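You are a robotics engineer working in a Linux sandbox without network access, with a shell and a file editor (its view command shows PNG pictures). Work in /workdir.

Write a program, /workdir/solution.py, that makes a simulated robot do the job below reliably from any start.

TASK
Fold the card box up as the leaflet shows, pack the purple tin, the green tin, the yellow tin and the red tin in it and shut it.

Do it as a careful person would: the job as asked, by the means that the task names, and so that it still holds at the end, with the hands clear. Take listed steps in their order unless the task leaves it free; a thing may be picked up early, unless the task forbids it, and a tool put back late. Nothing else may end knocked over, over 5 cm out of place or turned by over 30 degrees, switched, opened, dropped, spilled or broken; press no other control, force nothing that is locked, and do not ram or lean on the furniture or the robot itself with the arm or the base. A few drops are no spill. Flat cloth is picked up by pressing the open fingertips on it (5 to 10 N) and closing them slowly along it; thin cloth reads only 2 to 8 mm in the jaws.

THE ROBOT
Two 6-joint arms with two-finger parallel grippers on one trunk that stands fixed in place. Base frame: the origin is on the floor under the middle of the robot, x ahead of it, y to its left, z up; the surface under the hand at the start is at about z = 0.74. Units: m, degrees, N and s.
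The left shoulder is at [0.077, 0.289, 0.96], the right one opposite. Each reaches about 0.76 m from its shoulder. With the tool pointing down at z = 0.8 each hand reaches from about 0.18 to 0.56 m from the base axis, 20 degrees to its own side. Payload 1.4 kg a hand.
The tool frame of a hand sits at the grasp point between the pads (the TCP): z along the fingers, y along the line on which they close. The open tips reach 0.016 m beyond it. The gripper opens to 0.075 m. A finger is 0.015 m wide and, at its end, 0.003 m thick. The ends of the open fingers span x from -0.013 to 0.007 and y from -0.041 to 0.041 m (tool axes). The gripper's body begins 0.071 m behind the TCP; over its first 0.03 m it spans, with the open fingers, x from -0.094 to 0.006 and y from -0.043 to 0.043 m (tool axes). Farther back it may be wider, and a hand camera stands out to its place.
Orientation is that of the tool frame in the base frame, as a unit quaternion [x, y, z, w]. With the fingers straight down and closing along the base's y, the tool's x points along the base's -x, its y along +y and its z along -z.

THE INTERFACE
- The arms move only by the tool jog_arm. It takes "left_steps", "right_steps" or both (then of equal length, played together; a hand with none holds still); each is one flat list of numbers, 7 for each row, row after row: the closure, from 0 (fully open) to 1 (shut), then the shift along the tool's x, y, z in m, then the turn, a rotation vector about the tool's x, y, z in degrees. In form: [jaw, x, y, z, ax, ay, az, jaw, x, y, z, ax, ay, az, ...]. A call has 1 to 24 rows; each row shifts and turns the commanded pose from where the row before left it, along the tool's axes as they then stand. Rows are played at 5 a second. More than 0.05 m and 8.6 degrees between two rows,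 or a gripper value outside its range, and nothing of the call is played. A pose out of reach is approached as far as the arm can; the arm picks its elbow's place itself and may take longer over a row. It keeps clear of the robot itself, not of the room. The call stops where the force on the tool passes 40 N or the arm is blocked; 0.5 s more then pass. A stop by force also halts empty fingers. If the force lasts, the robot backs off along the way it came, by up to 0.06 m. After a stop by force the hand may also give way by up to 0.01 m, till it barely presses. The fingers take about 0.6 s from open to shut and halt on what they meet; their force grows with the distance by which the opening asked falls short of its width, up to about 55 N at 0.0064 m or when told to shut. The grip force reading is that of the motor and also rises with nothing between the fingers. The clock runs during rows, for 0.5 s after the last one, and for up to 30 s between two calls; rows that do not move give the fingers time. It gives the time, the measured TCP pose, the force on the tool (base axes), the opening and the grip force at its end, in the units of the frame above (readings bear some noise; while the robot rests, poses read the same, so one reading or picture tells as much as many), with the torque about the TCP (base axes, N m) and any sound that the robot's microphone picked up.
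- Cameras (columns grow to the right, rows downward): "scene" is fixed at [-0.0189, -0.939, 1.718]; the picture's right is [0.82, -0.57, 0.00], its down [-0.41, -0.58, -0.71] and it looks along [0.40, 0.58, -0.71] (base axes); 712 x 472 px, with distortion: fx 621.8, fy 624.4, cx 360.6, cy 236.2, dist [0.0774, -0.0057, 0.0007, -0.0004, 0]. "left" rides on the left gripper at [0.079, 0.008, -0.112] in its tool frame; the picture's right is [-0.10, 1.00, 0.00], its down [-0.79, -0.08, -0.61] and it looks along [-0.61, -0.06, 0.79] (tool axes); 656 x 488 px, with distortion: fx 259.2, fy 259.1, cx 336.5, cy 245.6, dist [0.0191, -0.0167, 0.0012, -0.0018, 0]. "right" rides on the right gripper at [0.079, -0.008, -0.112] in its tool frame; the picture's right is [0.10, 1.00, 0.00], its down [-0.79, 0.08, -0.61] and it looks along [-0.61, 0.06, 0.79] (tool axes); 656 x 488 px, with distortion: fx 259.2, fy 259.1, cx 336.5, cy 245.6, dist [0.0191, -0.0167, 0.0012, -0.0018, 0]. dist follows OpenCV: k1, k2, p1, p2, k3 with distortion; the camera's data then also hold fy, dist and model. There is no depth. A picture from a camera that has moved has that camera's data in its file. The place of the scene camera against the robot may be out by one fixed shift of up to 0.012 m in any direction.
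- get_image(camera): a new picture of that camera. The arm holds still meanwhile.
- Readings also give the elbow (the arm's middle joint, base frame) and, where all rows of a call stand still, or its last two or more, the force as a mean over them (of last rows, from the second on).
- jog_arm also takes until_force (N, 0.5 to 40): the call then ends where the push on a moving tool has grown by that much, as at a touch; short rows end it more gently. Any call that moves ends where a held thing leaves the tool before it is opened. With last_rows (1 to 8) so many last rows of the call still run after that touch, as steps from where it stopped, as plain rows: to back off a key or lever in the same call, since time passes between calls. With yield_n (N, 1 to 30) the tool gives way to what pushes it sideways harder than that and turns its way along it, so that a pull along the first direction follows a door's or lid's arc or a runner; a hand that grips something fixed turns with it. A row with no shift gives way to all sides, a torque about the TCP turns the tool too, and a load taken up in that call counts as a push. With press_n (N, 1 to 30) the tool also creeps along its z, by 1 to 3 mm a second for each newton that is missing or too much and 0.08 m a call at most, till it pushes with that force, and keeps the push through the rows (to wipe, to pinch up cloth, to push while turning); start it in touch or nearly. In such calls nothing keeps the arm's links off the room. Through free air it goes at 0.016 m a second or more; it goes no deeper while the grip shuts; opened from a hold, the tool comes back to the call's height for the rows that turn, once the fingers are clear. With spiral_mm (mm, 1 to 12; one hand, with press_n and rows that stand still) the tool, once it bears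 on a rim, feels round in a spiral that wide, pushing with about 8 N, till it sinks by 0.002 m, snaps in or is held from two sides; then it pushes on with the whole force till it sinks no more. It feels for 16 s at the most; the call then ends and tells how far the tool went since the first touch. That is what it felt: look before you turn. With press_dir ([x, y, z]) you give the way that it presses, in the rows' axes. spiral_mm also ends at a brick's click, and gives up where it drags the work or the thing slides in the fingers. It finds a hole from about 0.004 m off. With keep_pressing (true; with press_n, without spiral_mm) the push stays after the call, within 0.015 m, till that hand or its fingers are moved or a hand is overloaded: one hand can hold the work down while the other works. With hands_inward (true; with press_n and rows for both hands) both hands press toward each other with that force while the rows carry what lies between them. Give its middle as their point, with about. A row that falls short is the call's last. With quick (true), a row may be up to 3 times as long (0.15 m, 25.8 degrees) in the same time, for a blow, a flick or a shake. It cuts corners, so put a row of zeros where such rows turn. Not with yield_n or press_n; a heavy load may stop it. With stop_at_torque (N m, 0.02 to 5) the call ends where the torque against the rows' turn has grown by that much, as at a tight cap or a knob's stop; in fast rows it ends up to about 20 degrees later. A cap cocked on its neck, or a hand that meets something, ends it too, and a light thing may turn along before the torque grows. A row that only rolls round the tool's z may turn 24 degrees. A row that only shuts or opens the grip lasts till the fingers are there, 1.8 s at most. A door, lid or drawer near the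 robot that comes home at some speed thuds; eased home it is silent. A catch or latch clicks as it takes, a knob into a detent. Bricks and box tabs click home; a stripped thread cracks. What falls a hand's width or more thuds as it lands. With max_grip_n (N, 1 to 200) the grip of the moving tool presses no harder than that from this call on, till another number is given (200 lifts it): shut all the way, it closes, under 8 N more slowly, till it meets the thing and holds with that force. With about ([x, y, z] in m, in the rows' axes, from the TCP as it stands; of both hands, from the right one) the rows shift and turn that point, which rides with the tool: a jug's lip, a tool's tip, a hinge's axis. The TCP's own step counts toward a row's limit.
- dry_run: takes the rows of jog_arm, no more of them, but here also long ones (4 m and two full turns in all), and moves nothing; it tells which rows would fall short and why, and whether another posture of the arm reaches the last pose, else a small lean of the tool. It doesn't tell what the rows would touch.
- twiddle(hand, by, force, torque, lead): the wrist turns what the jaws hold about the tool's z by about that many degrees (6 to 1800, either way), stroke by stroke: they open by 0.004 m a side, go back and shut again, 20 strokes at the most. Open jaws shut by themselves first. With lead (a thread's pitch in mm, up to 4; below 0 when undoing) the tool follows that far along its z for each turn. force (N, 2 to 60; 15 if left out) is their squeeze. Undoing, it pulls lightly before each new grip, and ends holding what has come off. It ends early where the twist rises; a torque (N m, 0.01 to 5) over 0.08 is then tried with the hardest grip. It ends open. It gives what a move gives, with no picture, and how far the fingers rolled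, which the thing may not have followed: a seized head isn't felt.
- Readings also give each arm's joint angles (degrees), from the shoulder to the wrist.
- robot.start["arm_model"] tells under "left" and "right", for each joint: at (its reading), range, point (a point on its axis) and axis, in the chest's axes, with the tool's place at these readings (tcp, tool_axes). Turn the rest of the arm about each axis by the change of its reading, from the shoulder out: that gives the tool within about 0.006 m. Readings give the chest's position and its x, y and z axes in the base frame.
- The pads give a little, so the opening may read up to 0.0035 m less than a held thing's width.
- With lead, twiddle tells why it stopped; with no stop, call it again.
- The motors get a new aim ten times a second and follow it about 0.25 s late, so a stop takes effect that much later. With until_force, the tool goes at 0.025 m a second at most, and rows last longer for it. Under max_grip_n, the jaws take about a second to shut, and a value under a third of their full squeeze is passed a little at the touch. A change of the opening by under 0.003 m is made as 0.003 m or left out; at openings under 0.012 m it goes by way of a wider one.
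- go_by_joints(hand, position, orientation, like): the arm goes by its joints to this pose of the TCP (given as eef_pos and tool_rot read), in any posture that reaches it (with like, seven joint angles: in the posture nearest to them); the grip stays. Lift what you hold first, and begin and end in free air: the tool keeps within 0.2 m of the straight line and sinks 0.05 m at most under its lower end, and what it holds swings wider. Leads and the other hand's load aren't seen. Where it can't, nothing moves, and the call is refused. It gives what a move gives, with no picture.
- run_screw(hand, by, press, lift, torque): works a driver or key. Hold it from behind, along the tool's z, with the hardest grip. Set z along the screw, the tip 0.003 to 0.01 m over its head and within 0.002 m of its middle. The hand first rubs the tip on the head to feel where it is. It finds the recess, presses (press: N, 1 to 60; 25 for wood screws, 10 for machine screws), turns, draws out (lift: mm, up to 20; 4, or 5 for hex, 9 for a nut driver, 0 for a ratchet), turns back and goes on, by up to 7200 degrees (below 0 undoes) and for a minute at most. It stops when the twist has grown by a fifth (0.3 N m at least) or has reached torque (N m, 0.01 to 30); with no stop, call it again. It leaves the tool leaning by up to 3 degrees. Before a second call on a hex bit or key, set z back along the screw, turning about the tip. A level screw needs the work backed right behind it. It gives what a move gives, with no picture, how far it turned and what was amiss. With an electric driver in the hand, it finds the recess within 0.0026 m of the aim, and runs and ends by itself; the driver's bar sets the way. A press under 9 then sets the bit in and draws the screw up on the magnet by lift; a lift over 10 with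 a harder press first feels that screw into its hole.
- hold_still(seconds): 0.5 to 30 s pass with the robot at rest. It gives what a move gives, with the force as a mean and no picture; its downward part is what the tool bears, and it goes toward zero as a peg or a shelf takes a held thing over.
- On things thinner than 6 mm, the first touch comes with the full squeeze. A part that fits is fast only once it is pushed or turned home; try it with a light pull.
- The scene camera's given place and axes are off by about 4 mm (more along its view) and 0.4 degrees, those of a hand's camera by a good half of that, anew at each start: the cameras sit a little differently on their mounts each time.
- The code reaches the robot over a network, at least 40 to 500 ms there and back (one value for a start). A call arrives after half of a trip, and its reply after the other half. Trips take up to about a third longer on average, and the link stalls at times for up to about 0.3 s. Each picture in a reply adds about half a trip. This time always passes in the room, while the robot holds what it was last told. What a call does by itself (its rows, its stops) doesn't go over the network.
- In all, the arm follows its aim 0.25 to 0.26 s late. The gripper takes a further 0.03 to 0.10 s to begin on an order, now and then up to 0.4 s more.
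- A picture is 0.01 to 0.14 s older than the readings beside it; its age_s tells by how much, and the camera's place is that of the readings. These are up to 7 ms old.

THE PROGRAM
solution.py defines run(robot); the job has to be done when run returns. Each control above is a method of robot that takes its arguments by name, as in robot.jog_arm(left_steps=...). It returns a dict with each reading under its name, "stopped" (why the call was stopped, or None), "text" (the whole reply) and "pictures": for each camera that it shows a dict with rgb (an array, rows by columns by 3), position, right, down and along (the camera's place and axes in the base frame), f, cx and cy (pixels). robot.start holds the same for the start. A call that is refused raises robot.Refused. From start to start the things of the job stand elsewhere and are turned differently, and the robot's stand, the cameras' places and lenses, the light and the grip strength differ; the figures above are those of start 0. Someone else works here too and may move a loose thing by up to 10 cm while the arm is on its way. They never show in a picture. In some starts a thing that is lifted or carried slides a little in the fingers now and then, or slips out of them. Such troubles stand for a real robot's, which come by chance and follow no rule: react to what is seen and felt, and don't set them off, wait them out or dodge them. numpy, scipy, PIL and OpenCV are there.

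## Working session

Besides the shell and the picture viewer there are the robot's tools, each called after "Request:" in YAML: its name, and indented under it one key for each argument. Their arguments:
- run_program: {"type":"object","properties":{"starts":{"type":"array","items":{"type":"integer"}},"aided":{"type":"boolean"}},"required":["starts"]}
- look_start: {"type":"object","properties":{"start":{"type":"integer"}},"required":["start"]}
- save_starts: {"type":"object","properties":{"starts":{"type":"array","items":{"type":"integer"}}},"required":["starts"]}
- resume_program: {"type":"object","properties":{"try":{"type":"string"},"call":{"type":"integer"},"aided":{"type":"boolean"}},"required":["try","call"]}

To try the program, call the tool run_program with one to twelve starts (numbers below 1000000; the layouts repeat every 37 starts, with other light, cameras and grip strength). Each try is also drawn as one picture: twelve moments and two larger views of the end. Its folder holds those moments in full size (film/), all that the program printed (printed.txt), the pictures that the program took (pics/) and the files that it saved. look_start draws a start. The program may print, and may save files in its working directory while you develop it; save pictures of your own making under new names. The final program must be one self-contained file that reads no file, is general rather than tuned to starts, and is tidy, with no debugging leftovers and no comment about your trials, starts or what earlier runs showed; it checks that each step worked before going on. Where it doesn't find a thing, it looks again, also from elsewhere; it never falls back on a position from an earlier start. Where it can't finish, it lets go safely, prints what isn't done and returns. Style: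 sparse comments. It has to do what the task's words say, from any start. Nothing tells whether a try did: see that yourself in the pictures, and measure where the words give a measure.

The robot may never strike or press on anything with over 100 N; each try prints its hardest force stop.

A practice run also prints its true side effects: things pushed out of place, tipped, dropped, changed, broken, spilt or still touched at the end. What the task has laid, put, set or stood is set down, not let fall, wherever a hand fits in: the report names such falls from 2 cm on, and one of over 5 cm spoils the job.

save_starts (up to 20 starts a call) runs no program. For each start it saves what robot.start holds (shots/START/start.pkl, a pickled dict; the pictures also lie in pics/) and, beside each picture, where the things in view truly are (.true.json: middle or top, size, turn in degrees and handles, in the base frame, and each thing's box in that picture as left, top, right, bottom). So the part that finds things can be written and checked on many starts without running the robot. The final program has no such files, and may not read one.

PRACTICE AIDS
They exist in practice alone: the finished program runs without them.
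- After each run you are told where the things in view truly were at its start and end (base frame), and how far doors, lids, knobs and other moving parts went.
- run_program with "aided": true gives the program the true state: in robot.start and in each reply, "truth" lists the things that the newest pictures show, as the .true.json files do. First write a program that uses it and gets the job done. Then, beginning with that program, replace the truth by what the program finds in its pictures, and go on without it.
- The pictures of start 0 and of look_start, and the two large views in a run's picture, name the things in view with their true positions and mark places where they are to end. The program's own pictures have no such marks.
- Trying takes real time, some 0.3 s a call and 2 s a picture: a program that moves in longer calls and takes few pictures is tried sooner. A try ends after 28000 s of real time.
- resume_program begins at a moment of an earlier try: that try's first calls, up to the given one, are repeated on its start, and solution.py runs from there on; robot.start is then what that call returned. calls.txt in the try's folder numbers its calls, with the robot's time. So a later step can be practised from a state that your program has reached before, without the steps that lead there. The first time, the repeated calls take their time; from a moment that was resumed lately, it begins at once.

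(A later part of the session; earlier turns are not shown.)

```bash
cd /workdir; ls; wc -l src/*
```

```text
__pycache__
pics
runs
shots
solution.py
src
start0
tmp
tools
    205 src/a_kin.py
     98 src/b_box.py
    255 src/c_see.py
    327 src/d_rig.py
    247 src/e_eyes.py
    496 src/f_acts.py
    212 src/g_job.py
      0 src/old
    126 src/x_dev.py
     16 src/y_run.py
   1982 total
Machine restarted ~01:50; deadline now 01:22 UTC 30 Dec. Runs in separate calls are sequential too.
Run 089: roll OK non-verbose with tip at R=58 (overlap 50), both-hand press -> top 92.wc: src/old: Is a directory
```

```bash
cd /workdir; cat src/a_kin.py src/b_box.py
```

```text
"""Folds the card box, packs the four tins and shuts the lid. Lengths are in mm, angles in degrees."""
import re
from collections import namedtuple
from contextlib import suppress
from functools import cached_property, partial

import cv2
import numpy as np
from scipy.optimize import least_squares
from scipy.sparse.csgraph import dijkstra
from scipy.spatial.distance import cdist
from scipy.spatial.transform import Rotation

HANDS = ('left', 'right')
OTHER = {'left': 'right', 'right': 'left'}
SIDE = {'left': 1, 'right': -1}
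TABLE = 740.0


class Trouble(Exception):
    pass


class Unreachable(Trouble):
    pass


# Poses are 4 x 4 matrices; most of these functions also take stacks of them.

def sin(a):
    return np.sin(np.radians(a))


def cos(a):
    return np.cos(np.radians(a))


def atan(y, x):
    return np.degrees(np.arctan2(y, x))


def shift(x=0.0, y=0.0, z=0.0):
    p = np.stack(np.broadcast_arrays(x, y, z), -1)
    T = np.tile(np.eye(4), p.shape[:-1] + (1, 1))
    T[..., :3, 3] = p
    return T


def turn(i, j, angle):
    T = np.tile(np.eye(4), np.shape(angle) + (1, 1))
    T[..., i, i] = T[..., j, j] = cos(angle)
    T[..., j, i], T[..., i, j] = sin(angle), -sin(angle)
    return T


def rx(angle):
    return turn(1, 2, angle)


def ry(angle):
    return turn(2, 0, angle)


def rz(angle):
    return turn(0, 1, angle)


inv, norm = np.linalg.inv, np.linalg.norm


def frame(R, p):
    T = shift(*p)
    T[:3, :3] = R
    return T


def twist(v):
    return frame(Rotation.from_rotvec(v[3:], degrees=True).as_matrix(), v[:3])


def untwist(T):
    return np.r_[T[:3, 3], Rotation.from_matrix(T[:3, :3]).as_rotvec(degrees=True)]


def apply(T, points):
    points = np.asarray(points, float)
    out = np.atleast_2d(points) @ np.swapaxes(T[..., :3, :3], -1, -2) + T[..., None, :3, 3]
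    return out[..., 0, :] if points.ndim == 1 else out


def flatten(T):
    return shift(T[0, 3], T[1, 3], TABLE) @ rz(yaw_of(T))


def grid(*axes):
    """All combinations of the values, one column for each axis."""
    return [a.reshape(-1, 1) for a in np.meshgrid(*axes, indexing='ij')]


def along(T, *vector):
    return (T[..., :3, :3] @ np.stack(np.broadcast_arrays(*vector), -1)[..., None].astype(float))[..., 0]


def placed(R, point):
    """Poses turned as R that have this point of the tool at R's origin."""
    return R @ shift(*np.moveaxis(-np.asarray(point, float), -1, 0))


def yaw_of(T):
    return atan(T[..., 1, 0], T[..., 0, 0])


DOWN = ry(180)


def ori(roll=0, tilt=0, toward=0):
    """Fingers down, rolled about the vertical, then the tips leaned by tilt toward a heading."""
    return rz(toward) @ ry(-tilt) @ rz(roll - toward) @ DOWN


# The arms. Joint angles are in the right arm's sense for both.

UPPER, FORE, FORE_BEND, WRIST = 264.0, np.hypot(245, 60), atan(60, 245), 74.0
TOOL = ry(90) @ shift(43.9, 0, 166.3)
LOWEST = np.array([-148, -88, 2, -88, -88, -118])
HIGHEST = np.array([148, 118, 175, 88, 88, 118])
STIFFNESS = np.array([5760.0, 6110, 4890, 244, 244, 192])
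STICTION = np.array([0.08, 0.2, 0.1, 0.4, 0.42, 0.5])
FLEX = np.array([0.25, 0.38, 0.38, 0.18, 0.18, 0.05])
GAPE = 75.0
TIP = np.array([0, 0, 16.0])


def shoulder(hand):
    return shift(60, 300 * SIDE[hand], 960)


def chain(hand, q):
    """The frame of each joint, and the tool's."""
    q = np.moveaxis(q, -1, 0)
    frames = [shoulder(hand) @ rz(q[0])]
    for link in (shift(20) @ ry(q[1]), shift(z=UPPER) @ ry(q[2]), shift(-60, 0, 245) @ ry(q[3] - 90),
                 shift(WRIST) @ rz(-q[4]), rx(q[5]), TOOL):
        frames.append(frames[-1] @ link)
    return frames


def fk(hand, q):
    return chain(hand, q)[-1]


def ik(hand, T):
    """Joint angles for a tool pose, and how far the wrist is within full stretch."""
    hub = inv(shoulder(hand)) @ T @ inv(TOOL)
    x, y, z = np.moveaxis(hub[..., :3, 3], -1, 0)
    yaw = atan(y, x)
    M = rz(-yaw) @ hub
    pitch = (atan(-M[..., 2, 0], M[..., 0, 0]) + 90) % 360 - 90
    swing = -np.degrees(np.arcsin(np.clip(M[..., 1, 0], -1, 1)))
    M = rz(swing) @ ry(-pitch) @ M
    r, z = np.hypot(x, y) - 20 - WRIST * cos(pitch), z + WRIST * sin(pitch)
    bend = np.degrees(np.arccos(np.clip((r * r + z * z - UPPER ** 2 - FORE ** 2) / (2 * UPPER * FORE), -1, 1)))
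    lift, elbow = atan(r, z) - atan(FORE * sin(bend), UPPER + FORE * cos(bend)), bend + FORE_BEND
    q = np.stack([yaw, lift, elbow, pitch + 90 - lift - elbow, swing, atan(M[..., 2, 1], M[..., 1, 1])], -1)
    return q, UPPER + FORE - np.hypot(r, z)


def compliance(hand, q, point):
    """How far each joint yields for each newton along x, y and z at a point of the tool."""
    frames = chain(hand, q)
    place = (frames[-1] @ shift(*np.moveaxis(point, -1, 0)))[..., :3, 3]
    levers = [sign * np.cross(F[..., :3, axis], place - F[..., :3, 3])
              for F, axis, sign in zip(frames, (2, 1, 1, 1, 2, 0), (1, 1, 1, 1, -1, 1))]
    return np.stack(levers, -2) / STIFFNESS[:, None]


def tool_pose(reply, hand):
    return frame(Rotation.from_quat(reply[hand + '_tool_rot']).as_matrix(), np.multiply(reply[hand + '_eef_pos'], 1000))


def camera_pose(picture):
    u, _, v = np.linalg.svd(np.array([picture['right'], picture['down'], picture['along']], float).T)
    return frame(u @ v, np.multiply(picture['position'], 1000))


# A hand as balls: x, y, z, radius, and with which finger (-1, 0, 1) the ball moves.
FINGER = [(14, 1.8, (5, -1, -6)), (8, 2.5, (4.5, -4, -12)), (0, 3.2, (4, -7, -18)), (-9, 4.5, (2.5, -12, -26)),
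          (-20, 6, (1, -12, -24, -36)), (-33, 8.5, (-1.5, -18, -34, -50)), (-52, 12, (-5, -28, -51, -74))]
BALLS = np.array([(x, s * r, z, r, s) for z, r, xs in FINGER for x in xs for s in (-1, 1)]
                 + [(x, y, -72 if y else -85, 14, 0) for x in (-7, -44, -81) for y in (-30, 0, 30)]
                 + [(-44, 0, z, 31, 0) for z in (-105, -135, -166)] + [(79, 0, -125, 22, 0), (35, 0, -115, 18, 0)])
RADII = np.r_[BALLS[:, 3], [42] * 3, [40] * 7]
FROM_TIP = np.r_[norm(BALLS[:, [0, 2]] - TIP[[0, 2]], axis=1), [200] * 10]
BULKY = RADII > 8
ON_FINGER = np.r_[BALLS[:, 4] != 0, [False] * 10]


def balls(hand, q, width):
    frames = chain(hand, q)
    tool = frames[-1]
    spread = (np.asarray(width)[..., None] / 2 * BALLS[:, 4])[..., None] * tool[..., None, :3, 1]
    wrist = apply(frames[3], [(WRIST, 0, 50), (35, 0, 50), (0, 0, 0)])
    fore = apply(frames[2], [(-60, 0, z) for z in (200, 150, 100, 50)] + [(0, 0, 0)])
    upper = apply(frames[1], [(0, 0, 200), (0, 0, 130)])
    return np.concatenate([apply(tool, BALLS[:, :3]) + spread, wrist, fore, upper], -2)


# The blank lying flat: origin under the middle of the base, y toward the front wall, card from z = 0 to 3.

Panel = namedtuple('Panel', 'parent hinge heading outline')
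CARD, WALL, TIN_RADIUS, TIN_HEIGHT, LEAFLET_LEAN = 3.0, 86.5, 27.5, 20.0, 19.0


def mirrored(half):
    return half + [(-x, y) for x, y in reversed(half)]


def blank():
    panels = {
        'base': Panel(None, (0, 0), 0, mirrored([(86.5, -86.5), (86.5, 86.5)])),
        'front': Panel('base', (0, 86.5), 90, mirrored([(88, 86.5), (88, 137.5)])),
        'top': Panel('front', (0, 137.5), 90, mirrored([(83, 137.5), (83, 144.4)])),
        'inner': Panel('top', (0, 144.4), 90, mirrored([(82, 144.4), (80.5, 194.5)])),
        'back': Panel('base', (0, -86.5), -90, mirrored([(88, -137.7), (88, -86.5)])),
        'lid': Panel('back', (0, -137.7), -90, mirrored([(81.7, -301), (81.7, -137.7)])),
        'tuck': Panel('lid', (0, -301), -90, mirrored([(65, -344.5), (76, -301)]))}
    ear = [(89.5, 83.2), (135.7, 83.2), (135.7, 124), (125.5, 143.4), (89.5, 143.4)]
    wing = [(81.7, -294.5), (124.3, -279.5), (124.3, -191), (120, -183), (113, -170), (104, -159), (93, -149), (81.7, -144)]
    for s, end in ((-1, 'near '), (1, 'far ')):
        heading = 90 - 90 * s
        for name, parent, hinge, out, outline in (
                ('side', 'base', (86.5, 0), heading, [(86.5, -83.5), (137.7, -83.5), (137.7, 83.5), (86.5, 83.5)]),
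                ('front ear', end + 'side', (112.6, 83.2), 90, ear),
                ('back ear', end + 'side', (112.6, -83.2), -90, [(x, -y) for x, y in reversed(ear)]),
                ('wing', 'lid', (81.7, -235), heading, wing)):
            panels[end + name] = Panel(parent, (s * hinge[0], hinge[1]), out, [(s * x, y) for x, y in outline[::s]])
    return panels


PANELS = blank()
CREASES = {name: shift(*p.hinge, CARD / 2) @ rz(p.heading) for name, p in PANELS.items()}
LENGTHS = {name: apply(inv(CREASES[name]), np.c_[p.outline, np.zeros(len(p.outline))])[:, 0].max() for name, p in PANELS.items()}
Solid = namedtuple('Solid', 'pose half rounding')


def family(*names):
    """These panels and all that hang on them."""
    children = [name for name, panel in PANELS.items() if panel.parent in names]
    return names + (family(*children) if children else ())


class Box:
    def __init__(self, pose, angles=None):
        self.pose = pose
        self.angles = {name: 0.0 for name in PANELS} | (angles or {})

    def but(self, angles):
        return Box(self.pose, self.angles | angles)

    def pick(self, index):
        """Of angles that differ between ways and along them, the indexed part."""
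        return Box(self.pose, {name: np.atleast_2d(a)[index if len(np.atleast_2d(a)) > 1 else (slice(None),) + index[1:]] if np.ndim(a) else a
                               for name, a in self.angles.items()})

    def panel(self, name):
        """Takes a panel's points from the flat blank to where they are now."""
        if name is None:
            return self.pose
        return self.crease(name) @ ry(-np.asarray(self.angles[name])) @ inv(CREASES[name])

    def crease(self, name):
        """On the crease: x outward in the plane of the panel it hangs on, z to the side that it folds to."""
        return self.panel(PANELS[name].parent) @ CREASES[name]

    def solids(self):
        out = {}
        for name, panel in PANELS.items():
            low, high = np.min(panel.outline, 0), np.max(panel.outline, 0)
            out[name] = Solid(self.panel(name) @ shift(*(low + high) / 2, CARD / 2), np.r_[high - low, CARD] / 2, 0)
        return out


def distance(solid, points):
    d = np.abs(apply(inv(solid.pose), points)) - solid.half
    across = np.hypot(np.maximum(d[..., 0], 0), np.maximum(d[..., 1], 0)) - solid.rounding
    return np.hypot(np.maximum(across, 0), np.maximum(d[..., 2], 0)) + np.minimum(np.maximum(across, d[..., 2]), 0)


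def tin_solid(place):
    return Solid(shift(*place[:2], place[2] + TIN_HEIGHT / 2), np.array([0, 0, TIN_HEIGHT / 2]), TIN_RADIUS)


def leaflet_solid(foot):
    return Solid(foot @ ry(LEAFLET_LEAN) @ shift(40, 0, 140), np.array([40, 230, 141]), 0)


def wall_solid(y):
    """Keeps the arm from what stands beyond the table's right end."""
    return Solid(shift(370, y - 200, 1000), np.array([600, 200, 500]), 0)


BOARD = Solid(shift(0, 0, 858), np.array([165, 480, 40]), 0)
FIXTURES = {'table': Solid(shift(400, 0, TABLE - 100), np.array([2000, 2000, 100]), 0), 'board': BOARD._replace(half=BOARD.half - [20, 0, 0])}
```

```bash
cd /workdir; cat src/d_rig.py
```

```text
# Spread of what is calibrated: joint offsets, the camera's mount, the arm's foot.
CAL_SPREAD = np.r_[[3.5] * 6, [1.5] * 3, [0.23] * 3, [4] * 3, [0.57] * 3]
Step = namedtuple('Step', 'pose width force point', defaults=(None, np.zeros(3), TIP))


class Arm:
    """One arm's readings, and the model that turns them into true poses."""

    def __init__(self, hand, reply):
        self.hand, self.cal = hand, np.zeros(18)
        self.sag, self.way = np.zeros(6), np.zeros(6)
        self.read(reply)
        self.resync()
        self.step, self.gape, self.astray = Step(self.command), GAPE, False
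        self.lens = reply['pictures'][hand]
        self.mount = inv(self.command) @ camera_pose(self.lens)

    def read(self, reply):
        self.q = ik(self.hand, tool_pose(reply, self.hand))[0]
        self.force = -np.array(reply.get(self.hand + '_mean force', reply[self.hand + '_wrist_force']))
        self.width, self.posture = reply[self.hand + '_grip_width'] * 1000, reply[self.hand + '_joint angles']
        self.squeeze = reply[self.hand + '_gripper_force']  #d

    def resync(self):
        self.command, self.aim = fk(self.hand, self.q), self.q - self.sag

    def foot(self, cal):
        return shoulder(self.hand) @ twist(cal[12:]) @ inv(shoulder(self.hand))

    def true(self, q, cal=None):
        cal = self.cal if cal is None else cal
        return self.foot(cal) @ fk(self.hand, q + cal[:6])

    def camera(self, q, cal=None):
        cal = self.cal if cal is None else cal
        return self.true(q, cal) @ self.mount @ twist(cal[6:12])

    def solve(self, T):
        q, slack = ik(self.hand, inv(self.foot(self.cal)) @ T)
        return q - self.cal[:6], slack

    def balls(self, q, width):
        return apply(self.foot(self.cal), balls(self.hand, q + self.cal[:6], width))

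    @property
    def strain(self):
        return ik(self.hand, self.command)[0] - self.sag - self.q

    @property
    def links(self):
        """Joint angles with the flex that lies beyond the encoders."""
        return self.q - FLEX * (self.strain - np.clip(self.strain, -STICTION, STICTION))

    @property
    def pose(self):
        return self.true(self.links)

    @property
    def goal(self):
        return self.true(self.aim)

    def loaded(self, q, force, point):
        """The joint command under which the arm stands at q and exerts the force."""
        return q + self.sag + (1 + FLEX) * (compliance(self.hand, q, point) @ np.asarray(force, float)[..., None])[..., 0]

    def rows(self, step):
        q = self.solve(step.pose)[0]
        self.way = np.clip(self.way + (q - self.aim) / (0.5 * STICTION), -1, 1)
        self.step, self.aim, self.gape = step, q, self.gape if step.width is None else float(np.clip(step.width, 0, GAPE))
        target = fk(self.hand, self.loaded(q, step.force, step.point) + 0.7 * self.way * STICTION)
        change = untwist(inv(self.command) @ target)
        rows = []
        for left in range(1 + int(max(norm(change[:3]) / 45, norm(change[3:]) / 8.4)), 0, -1):
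            change = untwist(inv(self.command) @ target) / left
            self.command = self.command @ twist(change)
            rows.append([1 - self.gape / GAPE, *change[:3] / 1000, *change[3:]])
        return rows


def between(A, B, pace=25.0, point=TIP):
    """Poses that take a point of the tool along a straight line from A to B."""
    change = untwist(inv(A @ shift(*point)) @ B @ shift(*point))
    count = 1 + int(max(norm(change[:3]) / pace, norm(change[3:]) / 7))
    return [A @ shift(*point) @ twist(change * (i + 1) / count) @ shift(*-point) for i in range(count)]


def reach(q):
    return np.minimum(np.minimum(q - LOWEST, HIGHEST - q).min(-1) / 8, (q[..., 2] - FORE_BEND - 12) / 10)


def off_trunk(hand, q, width):
    centres, foot = balls(hand, q, width), Solid(shoulder(hand) @ shift(10, 0, -10), np.array([0, 0, 55]), 55)
    return (np.minimum(distance(BOARD, centres), np.where(FROM_TIP < 200, distance(foot, centres), np.inf)) - RADII - 7).min(-1) / 12


def apart(ours, theirs):
    """The room between each of our ways and each of theirs."""
    radii = [np.resize(RADII[BULKY], bulk.shape[2]) for bulk in (ours, theirs)]
    gaps = [[(cdist(a[k], theirs[:, k].reshape(-1, 3)) - radii[0][:, None]).min(0).reshape(len(theirs), -1) for k in (0, 1)] for a in ours]
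    return ((np.array(gaps) - radii[1]).min((1, 3)) - 6) / 20


def rows_of(conditions, rows, count):
    return {key: value[rows] if np.ndim(value) > 1 and len(value) == count else value for key, value in conditions.items()}


def merit(score, cost):
    return np.minimum(score, 1) + 0.2 * score - cost - 10 * (score < 0.1)


def shortlist(score, cost, count):
    order = np.argsort(-merit(score, np.ravel(cost)))
    return order[score[order] > 0.05][:count]


class Rig:
    """Both arms, what stands around them, and moves that keep clear of it."""

    def __init__(self, robot):
        self.robot = robot
        self.arms = {hand: Arm(hand, robot.start) for hand in HANDS}
        self.box, self.tins, self.fixtures = None, {}, dict(FIXTURES)
        self.heard, self.busy, self.laden, self.merits, self.setbacks = '', {}, set(), [], 0

    def call(self, name, **args):
        reply = getattr(self.robot, name)(**args)
        if 'left_eef_pos' in reply:
            for arm in self.arms.values():
                arm.read(reply)
        self.heard += ''.join(line for line in reply.get('text', '').splitlines() if line.startswith('heard'))
        return reply

    def play(self, hand, steps, **options):
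        """Card that slides out of the jaws stops a call, too, but does no harm."""
        arm = self.arms[hand]
        rows = [(i, row) for i, step in enumerate(steps) for row in arm.rows(step)]
        for first in range(0, len(rows), 24):
            reply = self.call('jog_arm', **{hand + '_steps': [x for _, row in rows[first:first + 24] for x in row]}, **options)
            if reply['stopped'] or 'out of reach' in reply['text']:
                print(' slid' if 'left the tool' in reply['text'] else 'STOP', hand, (reply['stopped'] or [l for l in reply['text'].split('\n') if 'out of reach' in l][0])[:20 if 'left the tool' in reply['text'] else 200])  #d
                if 'left the tool' not in reply['text']: self.stopped(hand, steps, rows, first, reply)  #d
                arm.resync()
                for each in self.arms.values():
                    each.astray = True
                slid = re.search(r'row (\d+).*left the tool', reply['stopped'] or '')
                if slid and hand not in self.laden:
                    other = self.arms[OTHER[hand]]
                    if other.step.force[2] < -8 < other.force[2]:
                        print('  slack', other.force.round())  #d
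                        other.resync()
                        self.play(other.hand, [other.step] * 3)
                    return self.play(hand, steps[rows[min(first + int(slid[1]), len(rows)) - 1][0]:], **options)
                raise Trouble(f'the {hand} arm was stopped')

    def move(self, hand, pose, width=None, force=np.zeros(3), point=TIP, pace=25.0, rest=1, **options):
        poses = between(self.arms[hand].goal, pose, pace, point)
        self.play(hand, [Step(T, width, force, point) for T in poses + [pose] * rest], **options)

    def rate(self, hand, poses, width, force=None, point=TIP, box=None, touch=(), rise=28):
        """For each row of poses, which is entered from above: 1 or more if all are in easy reach and well clear, below 0 if not possible."""
        arm = self.arms[hand]
        q, slack = arm.solve(poses)
        pushed, above = q if force is None else arm.loaded(q, force, point), arm.solve(shift(z=rise) @ poses[:, 0])[0]
        score = np.minimum(np.min([reach(q), reach(pushed), np.minimum(slack / 10, 1.5)], (0, 2)), 0.1 + reach(above))
        live = score > 0
        if live.any():
            width = np.broadcast_to(width, slack.shape)[live]
            clear = self.clearance(arm.balls(q[live], width), (box or self.box).pick((live,)), touch)
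            trunk = np.minimum(off_trunk(hand, pushed[live], width).min(-1), 0.1 + off_trunk(hand, above[live], width[:, 0]))
            score[live] = np.min([score[live], clear.min(-1), trunk], 0)
        return score

    def clearance(self, centres, box, touch):
        need = np.minimum(0.2 * FROM_TIP, 20)
        solids = self.fixtures | {name: tin_solid(place) for name, place in self.tins.items()} | box.solids()
        score = np.full(centres.shape[:-2], 1.5)
        for name, solid in solids.items():
            gap = distance(solid, centres) - RADII
            if name in touch:
                gap = np.where(ON_FINGER, np.inf, gap / need)
            elif name == 'table':
                gap = np.where(FROM_TIP > 15, gap / need, np.inf)
            else:
                gap = gap / (need + 4)
            score = np.minimum(score, gap.min(-1))
        return score

    def bulk(self, hand, poses, width, force=None, point=TIP, **_):
        """For each row of poses, the arm's larger balls where they truly are and where the robot is told to put them."""
        arm = self.arms[hand]
        q = arm.solve(poses)[0]
        told = balls(hand, q if force is None else arm.loaded(q, force, point), width)
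        return np.stack([arm.balls(q, width), told], 1)[..., BULKY, :].reshape(len(poses), 2, -1, 3)

    def room(self, hand, bulk):
        other = self.arms[OTHER[hand]]
        told = balls(other.hand, ik(other.hand, other.command)[0], other.width)
        return apart(bulk, np.array([[other.balls(other.links, other.width), told]])[..., BULKY, :])[:, 0]

    def shaken(self, cost):
        """After a setback, another of the good ways gets its turn."""
        return cost + 0.5 * bool(self.setbacks) * np.random.default_rng(self.setbacks).random(np.shape(cost))

    def choose(self, hands, poses, width, cost, what, **conditions):
        """The best of these hands and its best row of poses."""
        scores = np.array([self.rate(hand, poses, width, **conditions) for hand in hands])
        merits = merit(scores, np.ravel(self.shaken(cost)))
        best = np.unravel_index(np.argmax(merits), merits.shape)
        self.planned(what, scores[best], np.ravel(cost)[best[1]], hands[best[0]])  #d
        if scores[best] < 0.05:
            raise Unreachable('found no way to ' + what)
        self.merits.append(merits[best])
        return hands[best[0]], best[1]

    def go(self, hand, pose, width=None):
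        """Goes through free air; the other hand makes way if it has to."""
        other, way = OTHER[hand], self.route(hand, pose, width)
        if other not in self.busy and (way is None or self.room(hand, self.bulk(hand, np.array([way]), GAPE))[0] < 2):
            self.park(other)
            way = self.route(hand, pose, width)
        self.travel(hand, way, width)

    def park(self, hand):
        pose = shift(280, 330 * SIDE[hand], 960) @ DOWN
        if abs(untwist(inv(pose) @ self.arms[hand].goal)).max() > 15:
            self.travel(hand, self.route(hand, pose))

    def travel(self, hand, way, width=None):
        arm = self.arms[hand]
        if way is None:
            raise Trouble(f'found no way for the {hand} hand to move')
        self.play(hand, [Step(T, width) for T in way + way[-1:] * 2])
        if arm.astray or abs(arm.aim - arm.q).max() > 2:
            print('  astray', hand, arm.astray, (arm.aim - arm.q).round(1))  #d
            # Rows are relative, so after a stop the commanded pose is set anew.
            with suppress(self.robot.Refused):
                quaternion = Rotation.from_matrix(arm.command[:3, :3]).as_quat()
                self.call('go_by_joints', hand=hand, position=list(arm.command[:3, 3] / 1000), orientation=list(quaternion), like=list(arm.posture))
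                self.play(hand, [Step(way[-1])] * 2)
                arm.astray = False
            print('  astray', hand, arm.astray, (arm.aim - arm.q).round(1))  #d
        arm.sag = np.clip(arm.sag + 0.5 * (arm.aim - arm.q), -0.8, 0.8)

    def route(self, hand, pose, width=None):
        """The shortest clear way through raised, withdrawn and random poses, or None."""
        arm = self.arms[hand]
        width = max(arm.gape if width is None else width, arm.width)
        ends = np.array([arm.goal, pose])
        q = arm.solve(ends)[0]
        along_way, turned, x, y, z = np.random.default_rng(0).random((5, 70, 1))
        spots = arm.true(q[0] + (q[1] - q[0]) * np.clip(2 * turned[:, 0, None] - 0.5, 0, 1))
        spots[:, :3, 3] = ends[0, :3, 3] + (ends[1] - ends[0])[:3, 3] * along_way + np.c_[200 * x - 110, (260 * y - 40) * SIDE[hand], 170 * z]
        near = [shift(z=d) @ ends for d in (30, 70, 130)] + [ends @ shift(z=-d) for d in (30, 70)]
        nodes = np.vstack([q, arm.solve(np.concatenate(near + [spots]))[0]])

        def margins(q):
            true = arm.balls(q, width)
            room = self.room(hand, np.stack([true, balls(hand, q, width)], 1)[..., BULKY, :])
            return np.min([reach(q), self.clearance(true, self.box, ()), off_trunk(hand, q, width), room - 0.2], 0)

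        def span(a, b):
            return norm((a - b) * [7, 7, 6, 3, 3, 2], axis=-1)

        scores = margins(nodes)
        wanted = np.minimum(scores[:2], 0.8) - 0.1
        nodes = nodes[(scores > 0.5) | (np.arange(len(nodes)) < 2) | ((np.arange(len(nodes)) < 12) & (scores > wanted.min()))]
        cost, worst = span(nodes[:, None], nodes) + 40, {}
        for _ in range(80):
            before = dijkstra(cost, indices=1, return_predecessors=True)[1]
            path = [0]
            while path[-1] != 1:
                path.append(before[path[-1]])
            legs = [tuple(sorted(leg)) for leg in zip(path, path[1:])]
            if all(leg in worst for leg in legs):
                break
            for a, b in set(legs) - set(worst):
                q = np.linspace(nodes[a], nodes[b], 3 + int(span(nodes[a], nodes[b]) / 18))
                need = np.minimum(0.8, (wanted + span(q[:, None], nodes[:2]) / 150).min(1))
                lack = np.maximum(need - margins(q), 0)
                worst[a, b] = lack.max()
                cost[a, b] = cost[b, a] = cost[a, b] + 3000 * lack.max() ** 2 + 100 * lack.sum()
        lack = max(worst.get(leg, 9) for leg in legs)
        if lack > 0.2: print('  route', hand, 'lack %.2f' % lack, wanted.round(2))  #d
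        if lack > 0.6:
            return None
        way = []
        for a, b in zip(nodes[path], nodes[path[1:]]):
            way += list(arm.true(np.linspace(a, b, 1 + len(between(arm.true(a), arm.true(b), 35)))[1:]))
        return way

    def land(self, hand, pose, point=TIP):
        """Lowers the hand till it touches; tells how much higher than in the pose that was."""
        arm = self.arms[hand]
        self.move(hand, shift(z=7) @ pose, pace=7, rest=2)
        free = arm.force[2]
        for height in (3.5, 1.5, -0.5, -2.5, -5, -8, -12):
            self.move(hand, shift(z=height) @ pose, rest=2)
            if arm.force[2] < free - 3.5:
                print('  land', hand, height, 'F %.1f -> %.1f' % (free, arm.force[2]), (apply(arm.pose, point) - apply(pose, point)).round(1))  #d
                return apply(arm.pose, point)[2] - apply(pose, point)[2]
        raise Trouble(f'the {hand} hand felt nothing under it')

    def follow(self, hand, steps, bias=np.zeros(3)):
        """Plays the steps two at a time, pushing harder or less as the soft wrist lags or leads."""
        arm = self.arms[hand]
        for k in range(0, len(steps), 2):
            part = [step._replace(force=step.force + bias) for step in steps[k:k + 2]]
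            self.play(hand, part + part[-1:])
            lag = apply(part[-1].pose, part[-1].point) - apply(arm.pose, part[-1].point)
            bias = np.clip(bias + 0.15 * lag, -5, 5)
            self.trace(hand, k, part[-1], lag)  #d
            if norm(lag) > 20:
                raise Trouble(f'the {hand} hand is held up')
        return bias

    def withdraw(self):
        """Takes both hands off whatever they touch."""
        for hand in sorted(HANDS, key=lambda hand: self.busy.get(hand) == 'holds'):
            arm = self.arms[hand]
            self.busy.pop(hand, None)
            with suppress(Trouble):
                self.play(hand, [Step(arm.pose, arm.width + 12)] * 3, max_grip_n=200)
                ways = shift(0, np.array([0, 0, 0, 0, 15]) * SIDE[hand], np.array([40, 40, 20, 0, 25])) @ arm.pose @ shift(z=np.array([-20, 0, -30, -45, 0]))
                score = np.minimum(self.rate(hand, ways[:, None], arm.gape, rise=0), self.room(hand, self.bulk(hand, ways[:, None], arm.gape)))
                self.move(hand, ways[np.argmax(np.minimum(score, 0.5))], pace=12)
```

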